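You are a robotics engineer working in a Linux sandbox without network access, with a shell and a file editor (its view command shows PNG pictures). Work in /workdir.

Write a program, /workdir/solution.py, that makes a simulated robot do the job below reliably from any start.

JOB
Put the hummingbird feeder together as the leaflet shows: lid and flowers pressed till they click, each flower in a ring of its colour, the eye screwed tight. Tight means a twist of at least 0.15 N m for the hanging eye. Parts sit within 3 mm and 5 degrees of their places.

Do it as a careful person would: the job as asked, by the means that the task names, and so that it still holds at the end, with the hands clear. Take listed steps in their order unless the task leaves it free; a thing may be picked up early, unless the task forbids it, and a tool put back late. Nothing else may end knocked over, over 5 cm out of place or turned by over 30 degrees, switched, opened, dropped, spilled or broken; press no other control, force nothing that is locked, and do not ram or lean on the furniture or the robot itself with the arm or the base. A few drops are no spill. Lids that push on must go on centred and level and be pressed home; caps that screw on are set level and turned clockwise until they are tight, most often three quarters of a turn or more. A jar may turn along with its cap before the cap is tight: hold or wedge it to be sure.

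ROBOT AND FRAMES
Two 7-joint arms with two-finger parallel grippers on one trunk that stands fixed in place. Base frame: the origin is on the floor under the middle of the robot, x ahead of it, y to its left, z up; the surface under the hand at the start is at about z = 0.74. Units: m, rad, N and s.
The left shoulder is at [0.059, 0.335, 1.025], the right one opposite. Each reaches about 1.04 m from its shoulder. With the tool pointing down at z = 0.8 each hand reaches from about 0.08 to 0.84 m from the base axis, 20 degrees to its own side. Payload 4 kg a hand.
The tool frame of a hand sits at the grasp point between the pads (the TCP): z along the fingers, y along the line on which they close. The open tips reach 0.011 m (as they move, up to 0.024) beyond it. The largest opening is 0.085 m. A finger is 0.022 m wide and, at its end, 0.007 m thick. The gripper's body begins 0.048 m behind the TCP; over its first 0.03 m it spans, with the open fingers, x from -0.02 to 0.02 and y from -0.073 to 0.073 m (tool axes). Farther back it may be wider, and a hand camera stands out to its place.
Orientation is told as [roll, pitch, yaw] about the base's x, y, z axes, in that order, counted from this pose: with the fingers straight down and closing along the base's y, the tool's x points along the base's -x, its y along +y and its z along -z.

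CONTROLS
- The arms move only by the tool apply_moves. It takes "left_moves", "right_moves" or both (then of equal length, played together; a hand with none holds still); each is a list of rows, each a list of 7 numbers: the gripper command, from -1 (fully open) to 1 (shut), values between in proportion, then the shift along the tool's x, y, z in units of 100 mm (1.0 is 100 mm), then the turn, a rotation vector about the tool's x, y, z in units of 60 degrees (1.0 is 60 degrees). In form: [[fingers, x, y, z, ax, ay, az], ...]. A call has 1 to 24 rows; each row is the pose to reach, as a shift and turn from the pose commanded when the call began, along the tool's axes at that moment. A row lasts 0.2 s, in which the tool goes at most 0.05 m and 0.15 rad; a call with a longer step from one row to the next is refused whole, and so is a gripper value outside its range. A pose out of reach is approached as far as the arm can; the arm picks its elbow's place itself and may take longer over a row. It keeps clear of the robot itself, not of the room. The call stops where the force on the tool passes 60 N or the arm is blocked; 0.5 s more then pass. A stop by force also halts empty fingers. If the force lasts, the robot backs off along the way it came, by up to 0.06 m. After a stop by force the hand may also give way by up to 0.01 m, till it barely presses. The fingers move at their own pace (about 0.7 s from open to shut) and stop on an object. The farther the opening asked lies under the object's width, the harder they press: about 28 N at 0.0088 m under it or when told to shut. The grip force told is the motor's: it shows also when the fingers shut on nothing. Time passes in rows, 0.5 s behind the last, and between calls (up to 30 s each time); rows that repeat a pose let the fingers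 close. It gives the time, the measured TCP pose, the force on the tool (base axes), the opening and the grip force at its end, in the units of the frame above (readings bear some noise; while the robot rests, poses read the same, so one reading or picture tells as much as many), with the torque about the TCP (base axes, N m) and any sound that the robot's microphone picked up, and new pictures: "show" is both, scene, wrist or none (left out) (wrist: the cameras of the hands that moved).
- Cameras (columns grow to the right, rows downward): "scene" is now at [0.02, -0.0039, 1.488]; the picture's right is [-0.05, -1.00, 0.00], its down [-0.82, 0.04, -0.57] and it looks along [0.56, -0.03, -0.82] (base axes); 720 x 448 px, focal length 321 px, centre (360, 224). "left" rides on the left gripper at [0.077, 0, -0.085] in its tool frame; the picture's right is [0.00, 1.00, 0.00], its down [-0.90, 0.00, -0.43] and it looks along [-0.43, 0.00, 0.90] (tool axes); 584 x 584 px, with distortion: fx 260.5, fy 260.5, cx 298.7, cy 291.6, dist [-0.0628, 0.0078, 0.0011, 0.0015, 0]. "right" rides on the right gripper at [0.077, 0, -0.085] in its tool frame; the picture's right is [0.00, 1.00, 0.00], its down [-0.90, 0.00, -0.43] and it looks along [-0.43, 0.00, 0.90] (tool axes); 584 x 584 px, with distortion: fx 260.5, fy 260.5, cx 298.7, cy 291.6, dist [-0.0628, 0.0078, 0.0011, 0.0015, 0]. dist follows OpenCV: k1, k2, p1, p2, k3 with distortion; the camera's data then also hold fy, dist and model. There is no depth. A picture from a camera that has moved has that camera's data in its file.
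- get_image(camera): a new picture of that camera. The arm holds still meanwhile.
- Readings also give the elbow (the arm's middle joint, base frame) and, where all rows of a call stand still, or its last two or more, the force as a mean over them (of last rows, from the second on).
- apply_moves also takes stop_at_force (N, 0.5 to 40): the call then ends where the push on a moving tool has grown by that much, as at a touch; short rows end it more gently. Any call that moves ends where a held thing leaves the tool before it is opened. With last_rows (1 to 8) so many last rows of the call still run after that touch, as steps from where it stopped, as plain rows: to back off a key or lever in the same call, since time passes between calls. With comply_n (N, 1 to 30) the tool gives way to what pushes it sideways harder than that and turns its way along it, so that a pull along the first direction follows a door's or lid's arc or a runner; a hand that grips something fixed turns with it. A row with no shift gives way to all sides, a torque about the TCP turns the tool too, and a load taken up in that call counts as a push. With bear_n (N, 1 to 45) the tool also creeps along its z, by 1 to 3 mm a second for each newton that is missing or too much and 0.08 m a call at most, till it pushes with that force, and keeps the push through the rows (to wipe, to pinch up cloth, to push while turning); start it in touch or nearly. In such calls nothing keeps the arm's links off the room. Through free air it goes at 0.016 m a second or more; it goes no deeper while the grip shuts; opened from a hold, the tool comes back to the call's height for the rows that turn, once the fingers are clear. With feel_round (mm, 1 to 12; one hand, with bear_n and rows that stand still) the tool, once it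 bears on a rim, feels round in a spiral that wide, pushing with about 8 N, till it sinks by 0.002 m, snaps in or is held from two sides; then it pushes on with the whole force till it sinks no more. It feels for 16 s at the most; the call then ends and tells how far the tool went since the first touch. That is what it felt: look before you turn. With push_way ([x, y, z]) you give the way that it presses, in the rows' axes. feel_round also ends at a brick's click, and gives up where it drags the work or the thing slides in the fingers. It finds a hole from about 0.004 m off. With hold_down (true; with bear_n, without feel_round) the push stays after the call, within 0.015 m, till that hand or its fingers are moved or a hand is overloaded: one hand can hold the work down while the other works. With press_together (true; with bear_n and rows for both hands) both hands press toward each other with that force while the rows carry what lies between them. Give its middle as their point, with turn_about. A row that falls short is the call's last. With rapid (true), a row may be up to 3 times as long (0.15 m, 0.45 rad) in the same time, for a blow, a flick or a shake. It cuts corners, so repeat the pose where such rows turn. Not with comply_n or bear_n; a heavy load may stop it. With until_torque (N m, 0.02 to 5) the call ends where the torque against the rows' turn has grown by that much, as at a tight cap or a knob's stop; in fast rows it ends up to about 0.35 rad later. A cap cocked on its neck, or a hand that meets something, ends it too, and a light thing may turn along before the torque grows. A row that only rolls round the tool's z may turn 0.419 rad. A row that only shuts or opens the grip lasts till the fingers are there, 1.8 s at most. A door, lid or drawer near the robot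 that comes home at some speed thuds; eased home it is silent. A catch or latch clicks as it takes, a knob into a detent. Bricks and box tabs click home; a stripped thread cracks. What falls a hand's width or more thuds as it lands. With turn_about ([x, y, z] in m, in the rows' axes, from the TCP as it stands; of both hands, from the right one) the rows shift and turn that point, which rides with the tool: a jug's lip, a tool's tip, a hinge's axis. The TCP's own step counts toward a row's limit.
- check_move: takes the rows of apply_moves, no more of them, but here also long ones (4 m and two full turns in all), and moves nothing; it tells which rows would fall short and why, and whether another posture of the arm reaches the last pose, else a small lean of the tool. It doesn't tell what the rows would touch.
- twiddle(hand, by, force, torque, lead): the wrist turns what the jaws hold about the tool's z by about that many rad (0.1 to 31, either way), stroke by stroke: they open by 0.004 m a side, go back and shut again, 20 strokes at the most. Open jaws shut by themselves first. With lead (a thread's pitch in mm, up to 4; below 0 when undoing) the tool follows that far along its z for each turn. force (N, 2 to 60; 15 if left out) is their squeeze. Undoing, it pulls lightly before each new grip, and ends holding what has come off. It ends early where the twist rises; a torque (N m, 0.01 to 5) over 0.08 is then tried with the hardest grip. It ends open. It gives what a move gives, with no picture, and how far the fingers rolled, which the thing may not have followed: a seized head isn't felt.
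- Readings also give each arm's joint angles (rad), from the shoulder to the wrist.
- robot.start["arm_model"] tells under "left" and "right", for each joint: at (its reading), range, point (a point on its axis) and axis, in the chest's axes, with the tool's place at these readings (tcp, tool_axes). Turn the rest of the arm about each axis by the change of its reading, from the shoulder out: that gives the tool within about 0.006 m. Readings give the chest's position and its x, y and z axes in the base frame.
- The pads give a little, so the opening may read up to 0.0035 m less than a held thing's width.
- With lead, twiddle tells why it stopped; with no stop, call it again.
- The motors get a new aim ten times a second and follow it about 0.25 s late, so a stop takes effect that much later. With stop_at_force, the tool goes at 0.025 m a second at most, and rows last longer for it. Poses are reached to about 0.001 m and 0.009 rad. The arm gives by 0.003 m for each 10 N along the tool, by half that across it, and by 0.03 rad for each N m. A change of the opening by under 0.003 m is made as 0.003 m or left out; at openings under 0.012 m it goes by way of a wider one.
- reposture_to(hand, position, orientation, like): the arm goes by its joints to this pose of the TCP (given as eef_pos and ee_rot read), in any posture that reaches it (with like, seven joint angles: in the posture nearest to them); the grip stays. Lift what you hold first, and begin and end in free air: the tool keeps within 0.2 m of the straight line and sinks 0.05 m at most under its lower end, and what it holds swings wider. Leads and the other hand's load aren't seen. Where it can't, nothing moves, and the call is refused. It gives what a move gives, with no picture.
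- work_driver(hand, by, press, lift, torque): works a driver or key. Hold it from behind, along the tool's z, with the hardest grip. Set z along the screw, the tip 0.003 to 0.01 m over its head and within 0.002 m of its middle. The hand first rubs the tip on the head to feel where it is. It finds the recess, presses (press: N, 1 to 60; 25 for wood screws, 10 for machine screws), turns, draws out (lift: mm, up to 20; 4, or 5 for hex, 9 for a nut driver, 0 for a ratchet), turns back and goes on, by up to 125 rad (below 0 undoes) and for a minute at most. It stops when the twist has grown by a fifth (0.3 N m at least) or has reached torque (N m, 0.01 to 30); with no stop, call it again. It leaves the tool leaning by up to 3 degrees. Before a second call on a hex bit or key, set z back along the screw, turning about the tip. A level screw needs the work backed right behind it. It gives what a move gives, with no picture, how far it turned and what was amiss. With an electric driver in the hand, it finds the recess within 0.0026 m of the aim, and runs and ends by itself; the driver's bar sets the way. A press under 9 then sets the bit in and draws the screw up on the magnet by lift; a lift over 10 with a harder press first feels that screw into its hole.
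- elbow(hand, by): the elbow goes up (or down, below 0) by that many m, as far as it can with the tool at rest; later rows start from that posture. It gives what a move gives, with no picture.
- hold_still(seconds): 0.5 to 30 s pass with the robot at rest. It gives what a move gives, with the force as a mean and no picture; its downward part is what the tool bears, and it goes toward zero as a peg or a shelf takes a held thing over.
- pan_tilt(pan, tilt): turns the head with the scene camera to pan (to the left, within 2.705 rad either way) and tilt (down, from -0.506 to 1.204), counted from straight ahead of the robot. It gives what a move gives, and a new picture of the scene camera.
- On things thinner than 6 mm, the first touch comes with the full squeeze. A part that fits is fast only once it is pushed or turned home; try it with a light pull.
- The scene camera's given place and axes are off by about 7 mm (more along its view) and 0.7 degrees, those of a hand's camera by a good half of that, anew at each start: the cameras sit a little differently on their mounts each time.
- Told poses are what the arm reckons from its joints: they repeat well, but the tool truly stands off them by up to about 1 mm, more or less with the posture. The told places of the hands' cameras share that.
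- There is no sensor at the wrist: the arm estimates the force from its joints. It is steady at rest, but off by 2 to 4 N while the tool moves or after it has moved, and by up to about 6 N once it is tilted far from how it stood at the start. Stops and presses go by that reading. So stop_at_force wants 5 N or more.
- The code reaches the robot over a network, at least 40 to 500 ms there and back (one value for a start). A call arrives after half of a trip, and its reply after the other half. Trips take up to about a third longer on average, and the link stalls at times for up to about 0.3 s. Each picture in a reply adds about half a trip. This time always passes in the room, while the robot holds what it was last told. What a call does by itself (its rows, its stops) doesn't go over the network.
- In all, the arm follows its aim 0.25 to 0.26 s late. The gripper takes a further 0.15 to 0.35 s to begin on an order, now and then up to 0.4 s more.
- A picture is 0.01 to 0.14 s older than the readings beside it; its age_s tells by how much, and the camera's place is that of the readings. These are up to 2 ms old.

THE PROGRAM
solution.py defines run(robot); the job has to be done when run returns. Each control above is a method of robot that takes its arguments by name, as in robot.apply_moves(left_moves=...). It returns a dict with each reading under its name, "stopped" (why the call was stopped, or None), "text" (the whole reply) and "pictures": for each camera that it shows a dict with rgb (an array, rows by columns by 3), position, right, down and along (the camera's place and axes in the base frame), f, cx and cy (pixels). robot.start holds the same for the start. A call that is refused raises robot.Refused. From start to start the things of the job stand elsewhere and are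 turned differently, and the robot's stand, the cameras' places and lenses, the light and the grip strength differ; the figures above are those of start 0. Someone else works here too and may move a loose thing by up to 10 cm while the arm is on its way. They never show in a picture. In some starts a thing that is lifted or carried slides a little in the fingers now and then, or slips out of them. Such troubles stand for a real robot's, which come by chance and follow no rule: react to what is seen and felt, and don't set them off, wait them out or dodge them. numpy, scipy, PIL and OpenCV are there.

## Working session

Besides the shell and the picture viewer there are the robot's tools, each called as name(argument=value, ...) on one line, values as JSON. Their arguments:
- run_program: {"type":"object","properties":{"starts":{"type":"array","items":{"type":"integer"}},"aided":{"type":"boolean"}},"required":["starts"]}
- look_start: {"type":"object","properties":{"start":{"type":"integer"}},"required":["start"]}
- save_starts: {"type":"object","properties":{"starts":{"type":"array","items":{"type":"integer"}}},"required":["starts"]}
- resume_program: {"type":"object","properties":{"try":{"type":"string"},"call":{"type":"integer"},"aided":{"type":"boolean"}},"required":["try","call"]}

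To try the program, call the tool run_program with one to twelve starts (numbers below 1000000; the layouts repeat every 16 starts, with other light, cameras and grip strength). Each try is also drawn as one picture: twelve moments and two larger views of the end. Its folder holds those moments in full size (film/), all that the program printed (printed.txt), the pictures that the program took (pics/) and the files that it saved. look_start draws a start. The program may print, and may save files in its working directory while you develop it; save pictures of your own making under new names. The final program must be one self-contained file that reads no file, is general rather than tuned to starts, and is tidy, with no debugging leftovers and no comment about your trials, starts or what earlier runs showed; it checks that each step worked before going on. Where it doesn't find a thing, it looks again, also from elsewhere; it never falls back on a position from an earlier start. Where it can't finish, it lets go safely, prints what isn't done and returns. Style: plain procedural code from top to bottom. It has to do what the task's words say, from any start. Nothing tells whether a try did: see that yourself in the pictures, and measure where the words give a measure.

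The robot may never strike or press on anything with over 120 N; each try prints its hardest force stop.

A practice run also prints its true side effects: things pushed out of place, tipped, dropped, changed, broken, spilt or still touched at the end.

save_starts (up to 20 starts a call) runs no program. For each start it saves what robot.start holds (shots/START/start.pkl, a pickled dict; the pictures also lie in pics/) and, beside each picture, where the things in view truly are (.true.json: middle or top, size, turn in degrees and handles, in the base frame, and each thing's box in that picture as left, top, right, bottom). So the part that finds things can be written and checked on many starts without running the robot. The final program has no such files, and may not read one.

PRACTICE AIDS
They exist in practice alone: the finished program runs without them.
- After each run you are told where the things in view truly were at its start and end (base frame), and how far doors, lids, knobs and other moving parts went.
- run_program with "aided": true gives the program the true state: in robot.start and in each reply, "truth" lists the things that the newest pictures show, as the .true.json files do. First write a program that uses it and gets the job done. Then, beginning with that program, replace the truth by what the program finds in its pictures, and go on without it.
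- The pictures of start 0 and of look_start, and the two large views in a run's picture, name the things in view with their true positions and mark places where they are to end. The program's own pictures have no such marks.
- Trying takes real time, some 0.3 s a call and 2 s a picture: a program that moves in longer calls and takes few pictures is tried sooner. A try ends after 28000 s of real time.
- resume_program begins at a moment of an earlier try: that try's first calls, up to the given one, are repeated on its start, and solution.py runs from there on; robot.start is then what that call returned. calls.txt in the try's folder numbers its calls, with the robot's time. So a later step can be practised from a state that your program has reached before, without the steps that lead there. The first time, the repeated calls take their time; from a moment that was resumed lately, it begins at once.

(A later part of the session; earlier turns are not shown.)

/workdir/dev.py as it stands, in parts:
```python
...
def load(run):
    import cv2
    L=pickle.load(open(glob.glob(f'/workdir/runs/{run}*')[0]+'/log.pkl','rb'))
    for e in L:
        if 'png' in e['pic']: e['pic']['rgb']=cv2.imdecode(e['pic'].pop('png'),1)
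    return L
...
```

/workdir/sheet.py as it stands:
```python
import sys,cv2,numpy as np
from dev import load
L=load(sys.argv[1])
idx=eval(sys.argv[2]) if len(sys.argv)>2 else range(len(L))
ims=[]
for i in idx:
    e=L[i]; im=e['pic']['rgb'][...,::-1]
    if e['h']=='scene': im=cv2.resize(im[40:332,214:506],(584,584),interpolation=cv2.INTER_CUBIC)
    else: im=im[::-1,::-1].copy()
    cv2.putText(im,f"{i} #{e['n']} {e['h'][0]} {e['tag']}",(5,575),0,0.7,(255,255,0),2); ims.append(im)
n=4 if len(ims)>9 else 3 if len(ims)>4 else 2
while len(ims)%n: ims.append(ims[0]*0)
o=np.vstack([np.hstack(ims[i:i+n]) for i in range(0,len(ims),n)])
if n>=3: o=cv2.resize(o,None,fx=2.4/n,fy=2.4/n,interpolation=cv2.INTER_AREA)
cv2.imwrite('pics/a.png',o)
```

```bash
cd /workdir; for s in 6 7; do echo "=========== $s"; grep -v "match \|stop_at_force': 18\|  again\|  width\|  held\|  aim\|  pick" runs/031_start$s/printed.txt | cut -c1-200 | head -90; done
```

```text
=========== 6
== #0 t=0 lid
  survey [('dish', 0.47, 0.14), ('lid', 0.51, 0.42), ('perch', 0.51, -0.08), ('yellow flower', 0.6, -0.3), ('yellow flower', 0.6, -0.37), ('moat', 0.76, -0.2), ('white flower', 0.69, 0.21), ('yellow f
  mount left [-2.4 -4.4  2.9] [-10.4   4.9   2. ]
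   dish at [0.4664 0.1435 0.8   ] tilt 0 turn 0.0 | err [0.4 0.5 0. ] true tilt 0 yaw -137.0
  examine True dish at [0.4664 0.1435 0.8   ] tilt 0 turn 0.0 | err [0.4 0.5 0. ] true tilt 0 yaw -137.0
  examine True lid at [0.5096 0.4188 0.7521] tilt 0 turn 102.2 | err [0.6 0.8 0.1] true tilt 0 yaw -138.0
      REFUSED reposture_to it found no way there; nothing moved {'position': [0.3, -0.02, 1.0], 'like': [0.96, 0.65, -0.7, 1.47, 0.82, 1.75, -2.55]} [-1.171, 0.572, -0.801, 1.665, -0.321, 1.065, 1.71]
      REFUSED reposture_to it found no way there; nothing moved {'position': [0.42, -0.09, 1.0], 'like': [0.95, 0.84, -0.56, 1.04, 0.95, 1.79, -2.22]} [-1.171, 0.572, -0.801, 1.665, -0.321, 1.065, 1.7
   dish at [0.4664 0.1441 0.8   ] tilt 0 turn 0.0 | err [0.4 1.1 0. ] true tilt 0 yaw -137.0
    #84 196.6 apply l p [0.458, 0.1351, 0.8116] F [-1.4, -0.6, 2.5] w 0.0268 23.0 {'stop_at_force': 7} stopped in row 22 (left hand): FORCE 
    #85 197.9 apply l p [0.458, 0.1352, 0.8115] F [-1.7, 0.0, 2.7] w 0.0268 22.9 {'stop_at_force': 7} stopped in row 3 (left hand): FORCE 
  thread above 6.6
    #86 199.7 apply l p [0.4587, 0.1357, 0.805] F [0.4, 2.0, -1.8] w 0.0268 23.0 {'stop_at_force': 20} stopped in row 5 (left hand): FORCE {'heard': 'snap'}
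    #87 201.4 apply l p [0.4584, 0.1355, 0.8031] F [0.5, 0.0, 0.6] w 0.0268 23.0 {'stop_at_force': 20} stopped in row 4 (left hand): FORCE 
    #88 202.9 apply l p [0.459, 0.1353, 0.8017] F [0.6, 0.0, -1.2] w 0.0268 22.6 {'stop_at_force': 20} stopped in row 4 (left hand): FORCE 
The lid is in place.
== #98 t=228 yellow flower
  mount right [ 0.2 -0.5  5.5] [-3.9 -1.4  6.5]
  examine True yellow flower at [0.7731 0.1847 0.7525] tilt 0 turn 0.0 | err [1.1 0.7 0.5] true tilt 0 yaw -93.0
    #159 353.3 apply l p [0.4695, 0.2022, 0.8057] F [0.9, -0.2, 3.5] w 0.0255 22.6 {'stop_at_force': 7} stopped in row 6 (left hand): FORCE 
  thread above 0.6
     round 2 yellow flower at [0.4676 0.194  0.7768] tilt 0 turn -45.2 | err [ 0.6  0.  -0.2] true tilt 0 yaw -138.0
The yellow flower is in place.
== #171 t=370 yellow flower
  examine True yellow flower at [0.7582 0.0101 0.7525] tilt 0 turn 0.0 | err [1.2 0.1 0.5] true tilt 0 yaw 141.0
    #198 423.0 apply l p [0.4207, 0.1161, 0.8066] F [0.8, -0.7, 2.2] w 0.026 22.5 {'stop_at_force': 7} stopped in row 6 (left hand): FORCE 
  thread above 1.1
     round 2 yellow flower at [0.4243 0.1189 0.7768] tilt 0 turn 60.0 | err [ 1.3 -0.1 -0.2] true tilt 0 yaw -159.0
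The yellow flower is in place.
== #209 t=448 yellow flower
  examine True yellow flower at [0.605  0.5608 0.7525] tilt 0 turn 0.0 | err [1.  0.8 0.5] true tilt 0 yaw -179.0
    #234 505.0 apply l p [0.5111, 0.1181, 0.8042] F [1.3, -0.1, 2.2] w 0.026 22.8 {'stop_at_force': 7} stopped in row 6 (left hand): FORCE 
  thread above 1.1
     round 2 yellow flower at [0.5127 0.1178 0.777 ] tilt 0 turn -30.0 | err [0.7 0.8 0. ] true tilt 0 yaw 151.0
The yellow flower is in place.
== #245 t=525 white flower
  examine True white flower at [0.7253 0.1476 0.7525] tilt 0 turn 0.0 | err [1.3 0.6 0.5] true tilt 0 yaw -132.0
    #274 580.4 apply l p [0.4673, 0.0881, 0.8066] F [-1.6, 0.1, 0.5] w 0.0255 22.6 {'stop_at_force': 7} stopped in row 6 (left hand): FORCE 
  thread above 1.1
     round 2 white flower at [0.4688 0.0949 0.7908] tilt 0 turn 75.1 | err [ 0.8  2.9 13.8] true tilt 0 yaw -46.0
While fitting the white flower: the white flower doesn't sit right.
== #286 t=608 white flower
  survey [('perch', 0.51, -0.08), ('white flower', 0.88, -0.45), ('moat', 0.75, -0.2), ('white flower', 0.69, 0.2), ('white flower', 0.79, 0.14), ('eye', 0.63, 0.13), ('spacer', 0.73, 0.07), ('white f
  examine True white flower at [0.6862 0.2022 0.7525] tilt 0 turn 0.0 | err [1.2 0.2 0.5] true tilt 0 yaw 156.0
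    #340 727.3 apply l p [0.5148, 0.1699, 0.8072] F [0.9, -1.0, 3.0] w 0.0255 22.6 {'stop_at_force': 7} stopped in row 6 (left hand): FORCE 
  thread above 1.4
     round 2 white flower at [0.5131 0.1676 0.777 ] tilt 0 turn -135.2 | err [1.1 0.6 0. ] true tilt 0 yaw 9.0
The white flower is in place.
== #351 t=743 white flower
  examine True white flower at [0.5131 0.1677 0.7772] tilt 0 turn 0.0 | err [1.1 0.7 0.2] true tilt 0 yaw 9.0
    #370 779.9 repos l p [0.4028, 0.1816, 1.0011] F [0.9, -0.4, 0.2] w 0.026 23.0   {'heard': 'pop, thud, thud'}
    #382 798.4 apply l p [0.3771, 0.1975, 0.8152] F [0.7, -0.1, 0.7] w 0.026 22.6 {'stop_at_force': 7} stopped in row 3 (left hand): FORCE 
    #383 799.6 apply l p [0.3772, 0.1975, 0.8152] F [2.0, -0.7, -0.3] w 0.026 22.6 {'stop_at_force': 7} stopped in row 2 (left hand): FORCE 
    #384 808.8 apply l p [0.3831, 0.1961, 0.8085] F [1.1, 0.2, -0.1] w 0.0255 22.2 {'bear_n': 8, 'feel_round': 4} stopped in row 4 (left hand): it sank and bears again, or is held from two sides {'the
    #385 810.0 apply l p [0.383, 0.1961, 0.8082] F [0.3, 0.2, 0.2] w 0.0255 23.2 {'stop_at_force': 7} stopped in row 2 (left hand): FORCE 
  thread above 5.0
    #387 813.2 apply l p [0.3844, 0.1955, 0.8] F [0.2, -0.7, 2.2] w 0.0253 22.7 {'stop_at_force': 28.8} stopped in row 5 (left hand): FORCE 
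    #388 814.9 apply l p [0.3843, 0.1957, 0.7999] F [-0.6, -1.7, 1.5] w 0.0253 22.9 {'stop_at_force': 28.8} stopped in row 4 (left hand): FORCE 
     round 2 white flower at [0.3862 0.1952 0.7813] tilt 0 turn 116.3 | err [ 7.2 -3.8 -3.7] true tilt 58 yaw 126.0
While fitting the white flower: the white flower doesn't sit right.
== #398 t=834 white flower
  survey [('perch', 0.51, -0.08), ('white flower', 0.88, -0.45), ('moat', 0.75, -0.2), ('white flower', 0.79, 0.14), ('eye', 0.63, 0.13), ('spacer', 0.73, 0.07)]
  examine True white flower at [0.788  0.1397 0.7525] tilt 0 turn 0.0 | err [1.  0.7 0.5] true tilt 0 yaw -82.0
While fitting the white flower: too few of the lid's ports are in view.
      REFUSED reposture_to it found no way there; nothing moved {'position': [0.37, -0.01, 1.0], 'like': [-0.05, 0.61, -0.74, 1.55, -0.29, 1.25, 1.85]} [0.756, 0.55, -0.833, 1.714, 1.136, 1.328, -2.05
    #450 964.0 apply r p [0.3672, -0.0071, 0.7794] F [0.0, -1.0, 1.1] w 0.0255 22.5 {'stop_at_force': 6} stopped in row 12 (right hand): FORCE 
== #453 t=969 white flower
  survey [('perch', 0.51, -0.08), ('white flower', 0.88, -0.45), ('moat', 0.75, -0.2), ('eye', 0.63, 0.13), ('spacer', 0.73, 0.07), ('white flower', 0.36, -0.0)]
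  examine True white flower at [0.3596 0.0005 0.7525] tilt 0 turn 0.0 | err [0.6 0.5 0.5] true tilt 0 yaw 37.0
    #498 1078.2 apply l p [0.3771, 0.1996, 0.8389] F [0.7, -0.8, 2.0] w 0.0255 22.8 {'stop_at_force': 7} stopped in row 18 (left hand): FORCE 
    #499 1079.5 apply l p [0.3771, 0.1995, 0.8389] F [1.6, -0.8, 2.2] w 0.0255 22.8 {'stop_at_force': 7} stopped in row 2 (left hand): FORCE 
    #500 1080.7 apply l p [0.3771, 0.1996, 0.8389] F [1.4, -0.9, 1.4] w 0.0255 22.4 {'stop_at_force': 7} stopped in row 2 (left hand): FORCE 
    #501 1086.8 apply l p [0.3736, 0.2015, 0.8251] F [0.2, -0.6, 0.5] w 0.0255 22.7 {'bear_n': 8, 'feel_round': 4} stopped in row 4 (left hand): it sank and bears again, or is held from two sides {'th
    #502 1088.0 apply l p [0.3737, 0.2015, 0.8248] F [-0.4, -1.9, -0.7] w 0.0255 23.1 {'stop_at_force': 7} stopped in row 2 (left hand): FORCE 
  thread above 21.8
    #509 1108.6 apply l p [0.3751, 0.2014, 0.8349] F [0.5, 0.2, 1.8] w 0.0255 22.9 {'stop_at_force': 7} stopped in row 19 (left hand): FORCE 
    #510 1109.8 apply l p [0.3751, 0.2018, 0.8345] F [1.4, 0.7, 1.7] w 0.0255 22.6 {'stop_at_force': 7} stopped in row 2 (left hand): FORCE 
    #511 1110.9 apply l p [0.3747, 0.2014, 0.8343] F [1.4, 0.7, 2.6] w 0.0255 22.9 {'stop_at_force': 7} stopped in row 2 (left hand): FORCE 
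    #512 1114.8 apply l p [0.3733, 0.2015, 0.8252] F [1.0, -0.1, 2.4] w 0.0255 22.6 {'bear_n': 8, 'feel_round': 4} stopped in row 4 (left hand): it sank and bears again, or is held from two sides {'th
    #513 1116.0 apply l p [0.3734, 0.2015, 0.8247] F [0.5, -0.9, 1.2] w 0.0255 22.7 {'stop_at_force': 7} stopped in row 2 (left hand): FORCE 
  thread above 21.7
    #520 1129.5 apply l p [0.3749, 0.2, 0.8343] F [-0.9, 2.4, 3.8] w 0.0255 22.6 {'stop_at_force': 7} stopped in row 19 (left hand): FORCE 
    #521 1130.8 apply l p [0.3754, 0.2002, 0.8346] F [-0.4, 2.1, 4.3] w 0.0255 23.1 {'stop_at_force': 7} stopped in row 2 (left hand): FORCE 
    #522 1132.0 apply l p [0.3751, 0.2005, 0.8346] F [-0.7, 1.7, 4.0] w 0.0255 23.1 {'stop_at_force': 7} stopped in row 2 (left hand): FORCE 
    #523 1136.2 apply l p [0.372, 0.1999, 0.8242] F [1.0, 0.4, 0.5] w 0.0255 22.4 {'bear_n': 8, 'feel_round': 4} stopped in row 4 (left hand): it sank and bears again, or is held from two sides {'the 
    #524 1137.4 apply l p [0.3721, 0.2, 0.8236] F [1.6, -0.9, -0.6] w 0.0255 22.9 {'stop_at_force': 7} stopped in row 2 (left hand): FORCE 
  thread above 20.6
While fitting the white flower: the white flower doesn't go into its seat.
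    #530 1157.9 apply l p [0.3622, -0.0007, 0.7782] F [1.0, -0.6, 1.3] w 0.0255 22.6 {'stop_at_force': 6} stopped in row 12 (left hand): FORCE 
Not done: white flower, white flower, perch, spacer, moat, eye.
=========== 7
== #0 t=0 lid
  survey [('dish', 0.55, -0.05), ('lid', 0.38, 0.12), ('perch', 0.38, -0.26), ('spacer', 0.49, -0.44), ('white flower', 0.68, -0.05), ('white flower', 0.7, -0.12), ('eye', 0.73, -0.25), ('white flower
  mount left [-5.   0.1 -2.4] [ 0.8 -3.8  7.2]
   dish at [ 0.5548 -0.04    0.8   ] tilt 0 turn 0.0 | err [-0.2  0.   0. ] true tilt 0 yaw -90.0
  examine True dish at [ 0.5548 -0.04    0.8   ] tilt 0 turn 0.0 | err [-0.2  0.   0. ] true tilt 0 yaw -90.0
  examine True lid at [0.3758 0.1235 0.7524] tilt 0 turn 2.4 | err [-0.2 -0.5  0.4] true tilt 0 yaw 2.0
      REFUSED reposture_to it found no way there; nothing moved {'position': [0.33, -0.1, 1.0], 'like': [0.86, 0.7, -0.95, 1.52, 1.14, 1.64, -2.24]} [-0.386, 0.599, -0.805, 1.623, -0.211, 1.349, 2.005
      REFUSED reposture_to it found no way there; nothing moved {'position': [0.41, 0.14, 1.0], 'like': [-0.11, 0.36, -1.36, 2.14, 1.15, 1.22, -2.1]} [-0.386, 0.599, -0.805, 1.623, -0.211, 1.349, 2.00
      REFUSED reposture_to it found no way there; nothing moved {'position': [0.4, -0.22, 1.0], 'like': [1.04, 0.92, -0.75, 0.94, 1.22, 1.67, -1.9]} [-0.386, 0.599, -0.805, 1.623, -0.211, 1.349, 2.005
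   dish at [ 0.5562 -0.0403  0.8   ] tilt 0 turn 0.0 | err [ 1.2 -0.3  0. ] true tilt 0 yaw -90.0
    #88 209.3 apply l p [0.5461, -0.0429, 0.8067] F [-2.6, 0.3, 1.3] w 0.0269 43.3 {'stop_at_force': 7} stopped in row 23 (left hand): FORCE 
  thread above 2.3
    #89 211.0 apply l p [0.5457, -0.0427, 0.8053] F [-1.8, 0.5, 2.3] w 0.0269 43.4 {'stop_at_force': 20} stopped in row 5 (left hand): FORCE {'heard': 'snap'}
    #90 212.7 apply l p [0.5467, -0.0431, 0.8053] F [-1.1, 1.7, 1.0] w 0.0269 44.1 {'stop_at_force': 20} stopped in row 4 (left hand): FORCE 
The lid is in place.
== #99 t=227 yellow flower
  mount right [ 1.1 -0.2  2.2] [ 3.8 -8.4 -5.3]
  examine True yellow flower at [0.7808 0.0578 0.7525] tilt 0 turn 0.0 | err [-0.2 -0.2  0.5] true tilt 0 yaw -83.0
    #161 350.6 apply l p [0.502, -0.0171, 0.8057] F [-0.4, 0.4, -0.1] w 0.0255 43.7 {'stop_at_force': 7} stopped in row 6 (left hand): FORCE 
  thread above 0.8
     round 2 yellow flower at [ 0.5146 -0.0177  0.7782] tilt 0 turn -14.3 | err [-0.4  0.3  1.2] true tilt 0 yaw -98.0
The yellow flower is in place.
== #172 t=368 yellow flower
  examine True yellow flower at [0.5192 0.1148 0.7525] tilt 0 turn 0.0 | err [-0.8 -0.2  0.5] true tilt 0 yaw -107.0
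      REFUSED reposture_to it found no way there; nothing moved {'position': [0.56, -0.16, 1.0], 'like': [-0.45, 0.64, -0.7, 1.48, -0.31, 1.07, 1.6]} [0.672, 0.677, -0.672, 1.424, 1.171, 1.169, -1.689
      REFUSED reposture_to it found no way there; nothing moved {'position': [0.5, -0.14, 1.0], 'like': [-0.55, 0.54, -0.83, 1.7, -0.35, 0.95, 1.59]} [0.672, 0.677, -0.672, 1.424, 1.171, 1.169, -1.689
      REFUSED reposture_to it found no way there; nothing moved {'position': [0.62, -0.14, 1.0], 'like': [-0.3, 0.76, -0.61, 1.23, -0.29, 1.17, 1.54]} [0.672, 0.677, -0.672, 1.424, 1.171, 1.169, -1.68
    #201 440.4 apply r p [0.5572, -0.1012, 0.805] F [-1.7, 0.3, 2.6] w 0.0255 44.0 {'stop_at_force': 7} stopped in row 6 (right hand): FORCE 
  thread above 0.3
     round 2 yellow flower at [ 0.558  -0.0921  0.7771] tilt 0 turn 91.3 | err [-1.   1.9  0.1] true tilt 0 yaw -15.0
The yellow flower is in place.
== #212 t=455 yellow flower
  examine True yellow flower at [0.6954 0.2769 0.7525] tilt 0 turn 0.0 | err [-0.6 -0.1  0.5] true tilt 0 yaw 16.0
    #242 518.0 apply l p [0.6017, -0.0171, 0.8041] F [-0.6, -1.0, 2.9] w 0.0255 44.1 {'stop_at_force': 7} stopped in row 6 (left hand): FORCE 
  thread above 1.4
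     round 2 yellow flower at [ 0.6007 -0.0193  0.7917] tilt 0 turn 30.8 | err [-2.3 -1.3 14.7] true tilt 0 yaw 47.0
While fitting the yellow flower: the yellow flower doesn't sit right.
== #254 t=538 yellow flower
  survey [('perch', 0.38, -0.26), ('spacer', 0.5, -0.44), ('white flower', 0.68, -0.05), ('eye', 0.73, -0.25), ('white flower', 0.7, -0.12), ('spacer', 0.75, -0.15), ('white flower', 0.59, 0.09), ('mo
  examine False yellow flower at [0.5204 0.4669 0.7525] tilt 0 turn 0.0 | err [  3.4 485.9 -24.5] true tilt 0 yaw -98.0
  examine False yellow flower at [0.7593 0.4679 0.7525] tilt 0 turn 0.0 | err [156.3 485.9 -24.5] true tilt 0 yaw 47.0
  survey [('perch', 0.38, -0.26), ('spacer', 0.69, -0.13), ('spacer', 0.5, -0.44), ('spacer', 0.59, -0.48), ('white flower', 0.68, -0.05), ('white flower', 0.7, -0.12), ('eye', 0.73, -0.25), ('spacer'
  survey [('perch', 0.39, -0.26), ('yellow flower', 0.6, -0.5), ('yellow flower', 0.6, -0.57), ('white flower', 0.67, -0.05), ('white flower', 0.7, -0.12), ('eye', 0.73, -0.25), ('spacer', 0.76, -0.15
  examine True yellow flower at [ 0.6011 -0.5039  0.7495] tilt 53 turn -179.2 | err [  40.1 -409.9  -27.5] true tilt 0 yaw -15.0
While fitting the yellow flower: no seat is free for the yellow flower.
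    #372 808.1 apply r p [0.4001, 0.0002, 0.7742] F [0.3, 0.5, 0.3] w 0.0255 44.2 {'stop_at_force': 6} stopped in row 12 (right hand): FORCE 
== #375 t=813 yellow flower
  survey [('perch', 0.38, -0.26), ('spacer', 0.5, -0.44), ('white flower', 0.68, -0.05), ('white flower', 0.7, -0.12), ('eye', 0.73, -0.25), ('spacer', 0.75, -0.15), ('spacer', 0.71, -0.24), ('white f
  examine False yellow flower at [ 0.3959 -0.0163  0.7525] tilt 0 turn 0.0 | err [-121.1    2.7  -24.5] true tilt 0 yaw -98.0
  survey [('perch', 0.38, -0.26), ('white flower', 0.68, -0.05), ('white flower', 0.7, -0.12), ('eye', 0.73, -0.25), ('spacer', 0.75, -0.15), ('white flower', 0.59, 0.09), ('moat', 0.69, 0.04), ('whit
  survey [('perch', 0.38, -0.26), ('yellow flower', 0.4, -0.02), ('yellow flower', 0.6, -0.57), ('white flower', 0.67, -0.05), ('white flower', 0.7, -0.12), ('eye', 0.73, -0.25), ('spacer', 0.76, -0.1
  examine True yellow flower at [ 0.5991 -0.5735  0.7495] tilt 53 turn 165.4 | err [  38.1 -479.5  -27.5] true tilt 0 yaw -15.0
While fitting the yellow flower: the right hand didn't get the yellow flower.
Not done: yellow flower, white flower, white flower, white flower, perch, spacer, moat, eye.
cpu 40.137819348 clock 1063.8 calls 481
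```

```bash
cd /workdir; for s in 8 4; do echo "=========== $s"; grep -v "match \|stop_at_force': 18\|  again\|  width\|  held\|  aim\|  pick\|is in place" runs/031_start$s/printed.txt | cut -c1-200 | tail -42; done
```

```text
=========== 8
     round 2 white flower at [ 0.4959 -0.0893  0.7763] tilt 0 turn 14.4 | err [-1.1 -0.3 -0.7] true tilt 0 yaw -152.0
== #289 t=583 white flower
  examine True white flower at [ 0.766  -0.1359  0.7525] tilt 0 turn 0.0 | err [-1.   0.1  0.5] true tilt 0 yaw 163.0
    #316 630.3 apply r p [0.518, -0.0012, 0.8066] F [-0.1, -1.1, -0.3] w 0.0257 29.0 {'stop_at_force': 7} stopped in row 6 (right hand): FORCE 
  thread above 1.2
     round 2 white flower at [ 0.5195 -0.0052  0.7764] tilt 0 turn -31.0 | err [-0.5 -0.2 -0.6] true tilt 0 yaw 132.0
== #327 t=653 white flower
  examine True white flower at [0.6102 0.2226 0.7525] tilt 0 turn 0.0 | err [ 0.2 -1.4  0.5] true tilt 0 yaw -26.0
    #358 718.0 apply l p [0.5803, -0.0681, 0.8036] F [-0.1, -1.6, 1.4] w 0.0257 29.7 {'stop_at_force': 7} stopped in row 6 (left hand): FORCE 
  thread above 0.7
     round 2 white flower at [ 0.5827 -0.0697  0.7786] tilt 0 turn 43.5 | err [-0.3 -0.7  1.6] true tilt 0 yaw 17.0
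== #369 t=737 perch
  examine True perch at [ 0.5245 -0.2998  0.747 ] tilt 0 turn 52.4 | err [-0.5  0.2  1. ] true tilt 0 yaw -97.0
  thread above -0.2
     round 2 perch at [ 0.5343 -0.0543  0.7823] tilt 0 turn -46.4 | err [-0.7 -0.3  0.3] true tilt 0 yaw 164.0
== #409 t=821 spacer
  examine False spacer at [ 0.697  -0.025   0.7575] tilt 0 turn 0.0 | err [-24.  239.    0.5] true tilt 0 yaw 94.0
  examine False spacer at [ 0.7547 -0.1263  0.7575] tilt 0 turn 0.0 | err [ 33.7 137.7   0.5] true tilt 0 yaw 94.0
  examine False spacer at [0.6858 0.0698 0.7575] tilt 0 turn 0.0 | err [-35.2 333.8   0.5] true tilt 0 yaw 94.0
  examine True spacer at [ 0.7208 -0.2642  0.7575] tilt 0 turn 0.0 | err [-0.2 -0.2  0.5] true tilt 0 yaw 94.0
    #458 910.3 apply r p [0.5234, -0.0509, 0.8322] F [-1.6, 0.7, 0.4] w 0.018 28.6 {'stop_at_force': 7} stopped in row 18 (right hand): FORCE 
  thread above 0.2
     round 2 spacer at [ 0.5347 -0.0547  0.8079] tilt 0 turn 28.6 | err [-0.3  0.3 -0.1] true tilt 0 yaw 123.0
== #467 t=929 moat
  examine True moat at [ 0.7027 -0.3746  0.752 ] tilt 0 turn 0.0 | err [-1.3  0.4  0. ] true tilt 0 yaw 118.0
    #494 974.9 apply r p [0.5264, -0.0516, 0.8558] F [0.5, -1.7, 1.9] w 0.0555 28.6 {'stop_at_force': 7} stopped in row 11 (right hand): FORCE 
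  thread above 0.3
     round 2 moat at [ 0.534  -0.0543  0.8371] tilt 0 turn 13.6 | err [-1.  -0.3  0.1] true tilt 0 yaw 131.0
== #503 t=994 eye
  examine True eye at [ 0.699  -0.1607  0.75  ] tilt 108 turn -104.4 | err [ 0.  -0.7  1. ] true tilt 108 yaw -105.0
    #546 1070.8 apply l p [0.5361, -0.0565, 0.9062] F [-0.2, 0.5, 0.7] w 0.0059 28.4 {'stop_at_force': 7} stopped in row 5 (left hand): FORCE 
    #547 1088.0 apply l p [0.5376, -0.0557, 0.906] F [0.8, -0.3, 7.9] w 0.0059 28.0 {'bear_n': 8, 'feel_round': 4}  {'the left tool went since the first touch': [0.0015, 0.0006, -0.0001]}
    #548 1089.4 apply l p [0.5372, -0.0555, 0.9061] F [-0.7, 0.1, 0.6] w 0.0059 28.3 {'stop_at_force': 7} stopped in row 3 (left hand): FORCE 
  thread above 1.5
    #553 1100.9 apply r p [0.5498, -0.1169, 0.8124] F [0.3, 1.5, 2.9] w 0.0 19.0 {'stop_at_force': 7} stopped in row 6 (right hand): FORCE 
    #644 1311.2 apply l p [0.5419, -0.0536, 0.8984] F [3.1, 1.2, -1.5] w 0.0065 28.2 {'until_torque': 0.45} stopped in row 10 (left hand): the torque grew by the amount asked 
     roll 3.14 [ 0.5419 -0.0536  0.8984] [3.1, 1.2, -1.5] [-0.08, -0.06, 0.07] 0.0065 stopped in row 10 (left hand): the torque grew by the amount asked; the commanded pose is now the measured one
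    #645 1312.4 apply l p [0.5445, -0.0538, 0.8985] F [3.8, -0.2, -0.9] w 0.0071 28.3 {'until_torque': 0.45} stopped in row 3 (left hand): the torque grew by the amount asked 
     roll 1.95 [ 0.5445 -0.0538  0.8985] [3.8, -0.2, -0.9] [-0.35, 0.15, 0.35] 0.0071 stopped in row 3 (left hand): the torque grew by the amount asked; the commanded pose is now the measured one
The eye was tight after 7.7 turns.
The feeder is complete.
cpu 35.18341905 clock 1338.9 calls 655
=========== 4
     round 2 white flower at [0.4878 0.0341 0.7774] tilt 0 turn -164.7 | err [-0.2 -0.9  0.4] true tilt 0 yaw 175.0
== #292 t=684 white flower
  examine True white flower at [ 0.778  -0.076   0.7525] tilt 0 turn 0.0 | err [-0.  -0.   0.5] true tilt 0 yaw -56.0
    #325 766.9 apply l p [0.5497, 0.1072, 0.8061] F [1.4, 0.7, 2.0] w 0.0258 23.0 {'stop_at_force': 7} stopped in row 6 (left hand): FORCE 
  thread above 1.3
     round 2 white flower at [0.5494 0.096  0.777 ] tilt 0 turn -74.9 | err [-0.6 -1.  -0. ] true tilt 0 yaw -130.0
== #336 t=785 white flower
  examine True white flower at [0.5989 0.2519 0.7525] tilt 0 turn 0.0 | err [-0.1 -1.1  0.5] true tilt 0 yaw -163.0
    #364 847.4 apply l p [0.5725, 0.0137, 0.8042] F [3.3, 2.1, 0.9] w 0.0258 22.3 {'stop_at_force': 7} stopped in row 6 (left hand): FORCE 
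  thread above 1.6
     round 2 white flower at [0.5742 0.0104 0.7773] tilt 0 turn -45.2 | err [-0.8 -0.6  0.3] true tilt 0 yaw 151.0
== #376 t=870 perch
  examine True perch at [ 0.5609 -0.287   0.747 ] tilt 0 turn 83.8 | err [ 0.9 -0.   1. ] true tilt 0 yaw 174.0
  thread above -0.8
     round 2 perch at [0.5405 0.0466 0.7842] tilt 0 turn 164.5 | err [-0.5 -0.4  2.2] true tilt 0 yaw -105.0
== #415 t=959 spacer
  examine False spacer at [ 0.5845 -0.177   0.7575] tilt 0 turn 0.0 | err [-188.5  223.     0.5] true tilt 0 yaw -82.0
  examine False spacer at [ 0.5355 -0.177   0.7575] tilt 0 turn 0.0 | err [-237.5  223.     0.5] true tilt 0 yaw -82.0
  examine False spacer at [ 0.6991 -0.022   0.7575] tilt 0 turn 0.0
  examine False spacer at [ 0.5893 -0.0259  0.7575] tilt 0 turn 0.0
  examine False spacer at [0.5993 0.1231 0.7575] tilt 0 turn 0.0
  examine False spacer at [0.5663 0.1501 0.7575] tilt 0 turn 0.0
  examine True spacer at [ 0.7731 -0.4006  0.7575] tilt 0 turn 0.0 | err [ 0.1 -0.6  0.5] true tilt 0 yaw -82.0
  thread above 0.3
     round 2 spacer at [0.5404 0.0459 0.8122] tilt 0 turn 74.5 | err [ 0.4 -1.1  4.2] true tilt 0 yaw -7.0
== #492 t=1126 moat
  examine True moat at [ 0.7628 -0.1701  0.752 ] tilt 0 turn 0.0 | err [-0.2 -0.1  0. ] true tilt 0 yaw 51.0
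  thread above -0.5
     round 2 moat at [0.5408 0.0461 0.8388] tilt 0 turn 14.6 | err [-0.2 -0.9  1.8] true tilt 0 yaw 66.0
== #530 t=1195 eye
  examine True eye at [ 0.6827 -0.0967  0.75  ] tilt 108 turn 91.3 | err [-0.3 -0.7  1. ] true tilt 108 yaw 91.0
      REFUSED reposture_to it found no way there; nothing moved {'position': [0.55, -0.06, 1.08], 'like': [-0.28, 0.56, -0.75, 1.34, -0.3, 1.14, -1.82]} [0.133, 0.881, -0.709, 0.789, 0.525, 1.609, 2.5
    #574 1302.7 apply l p [0.539, 0.0467, 0.905] F [0.7, 0.4, 1.3] w 0.0054 21.8 {'stop_at_force': 7} stopped in row 5 (left hand): FORCE 
  thread above 0.4
    #579 1316.6 apply r p [0.5232, -0.014, 0.8131] F [0.8, 1.0, 1.3] w 0.0 12.8 {'stop_at_force': 7} stopped in row 6 (right hand): FORCE 
    #651 1494.8 apply l p [0.5408, 0.0477, 0.8986] F [4.7, 1.6, 1.2] w 0.0061 22.0 {'until_torque': 0.45} stopped in row 6 (left hand): the torque grew by the amount asked 
     roll 3.14 [0.5408 0.0477 0.8986] [4.7, 1.6, 1.2] [0.08, 0.37, 0.04] 0.0061 stopped in row 6 (left hand): the torque grew by the amount asked; the commanded pose is now the measured one
    #652 1496.3 apply l p [0.5418, 0.0474, 0.8986] F [6.0, 3.4, 0.1] w 0.0061 22.4 {'until_torque': 0.45} stopped in row 3 (left hand): the torque grew by the amount asked 
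     roll 2.41 [0.5418 0.0474 0.8986] [6.0, 3.4, 0.1] [-0.08, 0.4, 0.11] 0.0061 stopped in row 3 (left hand): the torque grew by the amount asked; the commanded pose is now the measured one
The eye was tight after 6.1 turns.
The feeder is complete.
cpu 37.025122872 clock 1525.4 calls 662
```

```bash
cd /workdir; cat > t_list.py <<'E'
import sys
from dev import load
L=load(sys.argv[1])
print([(i,e['n'],e['h'][0],e['tag'][:16]) for i,e in enumerate(L) if len(sys.argv)<3 or sys.argv[2] in e['tag']])
E
python t_list.py 031_start6 confirm; python t_list.py 031_start7 confirm; python t_list.py 031_start5 ''
```

```text
[(20, 96, 'l', 'confirm lid'), (21, 98, 'l', 'confirm lid'), (34, 169, 'l', 'confirm yellow f'), (35, 171, 'l', 'confirm yellow f'), (40, 207, 'l', 'confirm yellow f'), (41, 209, 'l', 'confirm yellow f'), (46, 243, 'l', 'confirm yellow f'), (47, 245, 'l', 'confirm yellow f'), (52, 283, 'l', 'confirm white fl'), (53, 285, 'l', 'confirm white fl'), (65, 349, 'l', 'confirm white fl'), (66, 351, 'l', 'confirm white fl'), (72, 395, 'l', 'confirm white fl'), (73, 397, 'l', 'confirm white fl')]
[(20, 97, 'l', 'confirm lid'), (21, 99, 'l', 'confirm lid'), (34, 170, 'l', 'confirm yellow f'), (35, 172, 'l', 'confirm yellow f'), (40, 210, 'r', 'confirm yellow f'), (41, 212, 'r', 'confirm yellow f'), (46, 251, 'l', 'confirm yellow f'), (47, 253, 'l', 'confirm yellow f')]
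[(0, 5, 'r', 'survey'), (1, 8, 'r', 'survey'), (2, 13, 'l', 'survey'), (3, 16, 'l', 'survey'), (4, 19, 'l', 'survey'), (5, 22, 'l', 'survey'), (6, 25, 'l', 'calibrate'), (7, 29, 'l', 'calibrate'), (8, 33, 'l', 'calibrate'), (9, 36, 'l', 'calibrate'), (10, 40, 'l', 'calibrate'), (11, 44, 'l', 'calibrate'), (12, 47, 'l', 'calibrate'), (13, 51, 'l', 'calibrate'), (14, 55, 'l', 'examine dish'), (15, 57, 'l', 'examine dish'), (16, 61, 'l', 'examine lid'), (17, 63, 'l', 'examine lid'), (18, 69, 'l', 'again lid'), (19, 80, 'l', 'aim lid'), (20, 95, 'l', 'confirm lid'), (21, 97, 'l', 'confirm lid'), (22, 103, 'r', 'calibrate'), (23, 107, 'r', 'calibrate'), (24, 111, 'r', 'calibrate'), (25, 114, 'r', 'calibrate'), (26, 118, 'r', 'calibrate'), (27, 122, 'r', 'calibrate'), (28, 125, 'r', 'calibrate'), (29, 129, 'r', 'calibrate'), (30, 135, 'l', 'examine yellow f'), (31, 137, 'l', 'examine yellow f'), (32, 143, 'l', 'again yellow flo'), (33, 154, 'l', 'aim yellow flowe'), (34, 169, 'l', 'confirm yellow f'), (35, 171, 'l', 'confirm yellow f'), (36, 175, 'l', 'examine yellow f'), (37, 177, 'l', 'examine yellow f'), (38, 183, 'l', 'again yellow flo'), (39, 192, 'l', 'aim yellow flowe'), (40, 207, 'l', 'confirm yellow f'), (41, 209, 'l', 'confirm yellow f'), (42, 215, 'r', 'examine yellow f'), (43, 217, 'r', 'examine yellow f'), (44, 221, 'r', 'examine yellow f'), (45, 223, 'r', 'examine yellow f'), (46, 229, 'r', 'again yellow flo'), (47, 240, 'r', 'survey'), (48, 243, 'r', 'survey'), (49, 248, 'l', 'survey'), (50, 251, 'l', 'survey'), (51, 254, 'l', 'survey'), (52, 257, 'l', 'survey'), (53, 262, 'r', 'examine yellow f'), (54, 264, 'r', 'examine yellow f'), (55, 270, 'r', 'again yellow flo'), (56, 282, 'r', 'survey'), (57, 285, 'r', 'survey'), (58, 290, 'l', 'survey'), (59, 293, 'l', 'survey'),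 (60, 296, 'l', 'survey'), (61, 299, 'l', 'survey'), (62, 304, 'r', 'examine yellow f'), (63, 306, 'r', 'examine yellow f'), (64, 312, 'r', 'again yellow flo'), (65, 323, 'r', 'aim yellow flowe'), (66, 341, 'r', 'confirm yellow f'), (67, 343, 'r', 'confirm yellow f'), (68, 349, 'l', 'examine white fl'), (69, 351, 'l', 'examine white fl'), (70, 357, 'l', 'again white flow'), (71, 366, 'l', 'aim white flower'), (72, 381, 'l', 'confirm white fl'), (73, 383, 'l', 'confirm white fl'), (74, 389, 'r', 'examine white fl'), (75, 391, 'r', 'examine white fl'), (76, 399, 'l', 'again white flow'), (77, 408, 'l', 'aim white flower'), (78, 423, 'l', 'confirm white fl'), (79, 425, 'l', 'confirm white fl'), (80, 429, 'l', 'examine white fl'), (81, 431, 'l', 'examine white fl'), (82, 437, 'l', 'again white flow'), (83, 446, 'l', 'aim white flower'), (84, 461, 'l', 'confirm white fl'), (85, 463, 'l', 'confirm white fl'), (86, 469, 'r', 'examine perch'), (87, 471, 'r', 'examine perch'), (88, 479, 'l', 'again perch'), (89, 488, 'l', 'aim perch'), (90, 503, 'l', 'confirm perch'), (91, 505, 'l', 'confirm perch'), (92, 509, 'l', 'examine spacer'), (93, 511, 'l', 'examine spacer'), (94, 517, 'l', 'again spacer'), (95, 526, 'l', 'aim spacer'), (96, 539, 'l', 'confirm spacer'), (97, 541, 'l', 'confirm spacer'), (98, 547, 'r', 'examine moat'), (99, 549, 'r', 'examine moat'), (100, 555, 'r', 'again moat'), (101, 563, 'r', 'survey'), (102, 566, 'r', 'survey'), (103, 571, 'l', 'survey'), (104, 574, 'l', 'survey'), (105, 577, 'l', 'survey'), (106, 580, 'l', 'survey'), (107, 585, 'r', 'examine moat'), (108, 587, 'r', 'examine moat'), (109, 593, 'r', 'again moat'), (110, 604, 'r', 'aim moat'), (111, 620, 'r', 'confirm moat'), (112, 622, 'r', 'confirm moat'), (113, 626, 'r', 'examine eye'), (114, 628, 'r',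 'examine eye'), (115, 636, 'l', 'again eye'), (116, 664, 'r', 'aim eye')]
```

```bash
cd /workdir; python sheet.py 031_start6 "[52,53]"; cp pics/a.png pics/b.png; python sheet.py 031_start7 "[46,47]"; python -c "
import cv2,numpy as np
cv2.imwrite('pics/a.png',np.vstack([cv2.imread('pics/b.png'),cv2.imread('pics/a.png')]))"
```

```text
(no output)
```

View /workdir/pics/a.png

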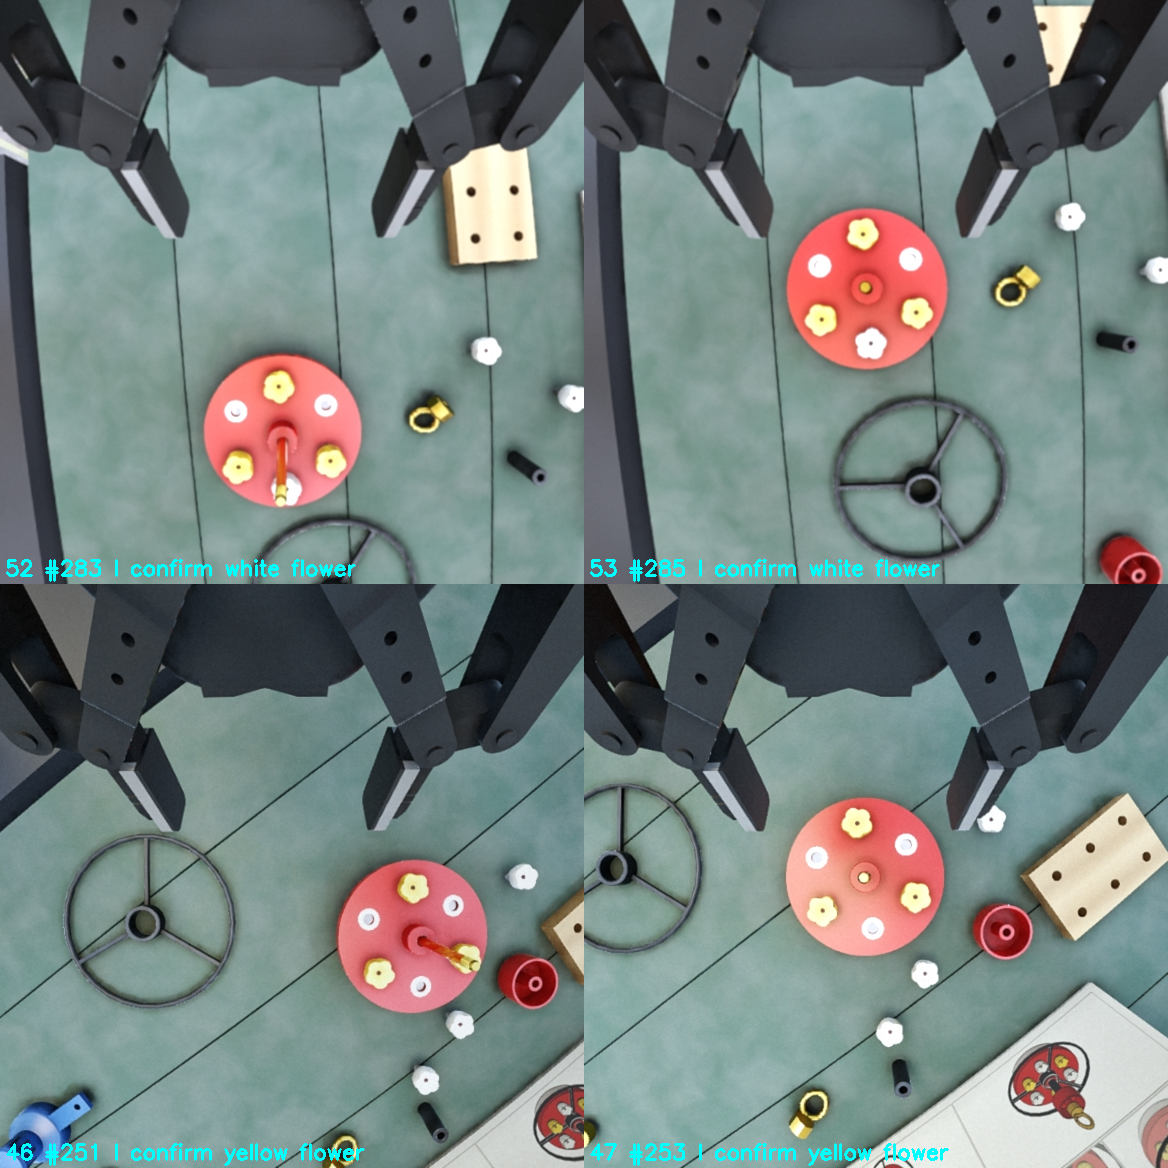

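```bash
cd /workdir; python sheet.py 031_start5 "[2,3,42,43,44,45]"; grep "survey \[" runs/031_start5/printed.txt | head -3
```

```text
  survey [('dish', 0.45, 0.05), ('lid', 0.53, 0.25), ('perch', 0.56, -0.19), ('white flower', 0.77, -0.06), ('yellow flower', 0.6, -0.4), ('yellow flower', 0.6, -0.47), ('moat', 0.78, -0.24), ('white flower', 0.76, 0.15), ('white flower', 0.61, 0.1), ('yellow flower', 0.67, 0.07), ('eye', 0.64, -0.02), ('spacer', 0.58, -0.01), ('yellow flower', 0.8, 0.37), ('yellow flower', 0.68, 0.23)]
  survey [('perch', 0.56, -0.2), ('white flower', 0.76, -0.06), ('yellow flower', 0.6, -0.4), ('yellow flower', 0.61, -0.47), ('moat', 0.77, -0.24), ('white flower', 0.76, 0.14), ('white flower', 0.61, 0.09), ('eye', 0.64, -0.02), ('spacer', 0.58, -0.01), ('yellow flower', 0.8, 0.37)]
  survey [('perch', 0.56, -0.2), ('yellow flower', 0.61, -0.41), ('yellow flower', 0.61, -0.47), ('white flower', 0.76, -0.06), ('moat', 0.77, -0.24), ('white flower', 0.76, 0.14), ('white flower', 0.61, 0.1), ('eye', 0.64, -0.02), ('spacer', 0.58, -0.01), ('yellow flower', 0.8, 0.37)]
```

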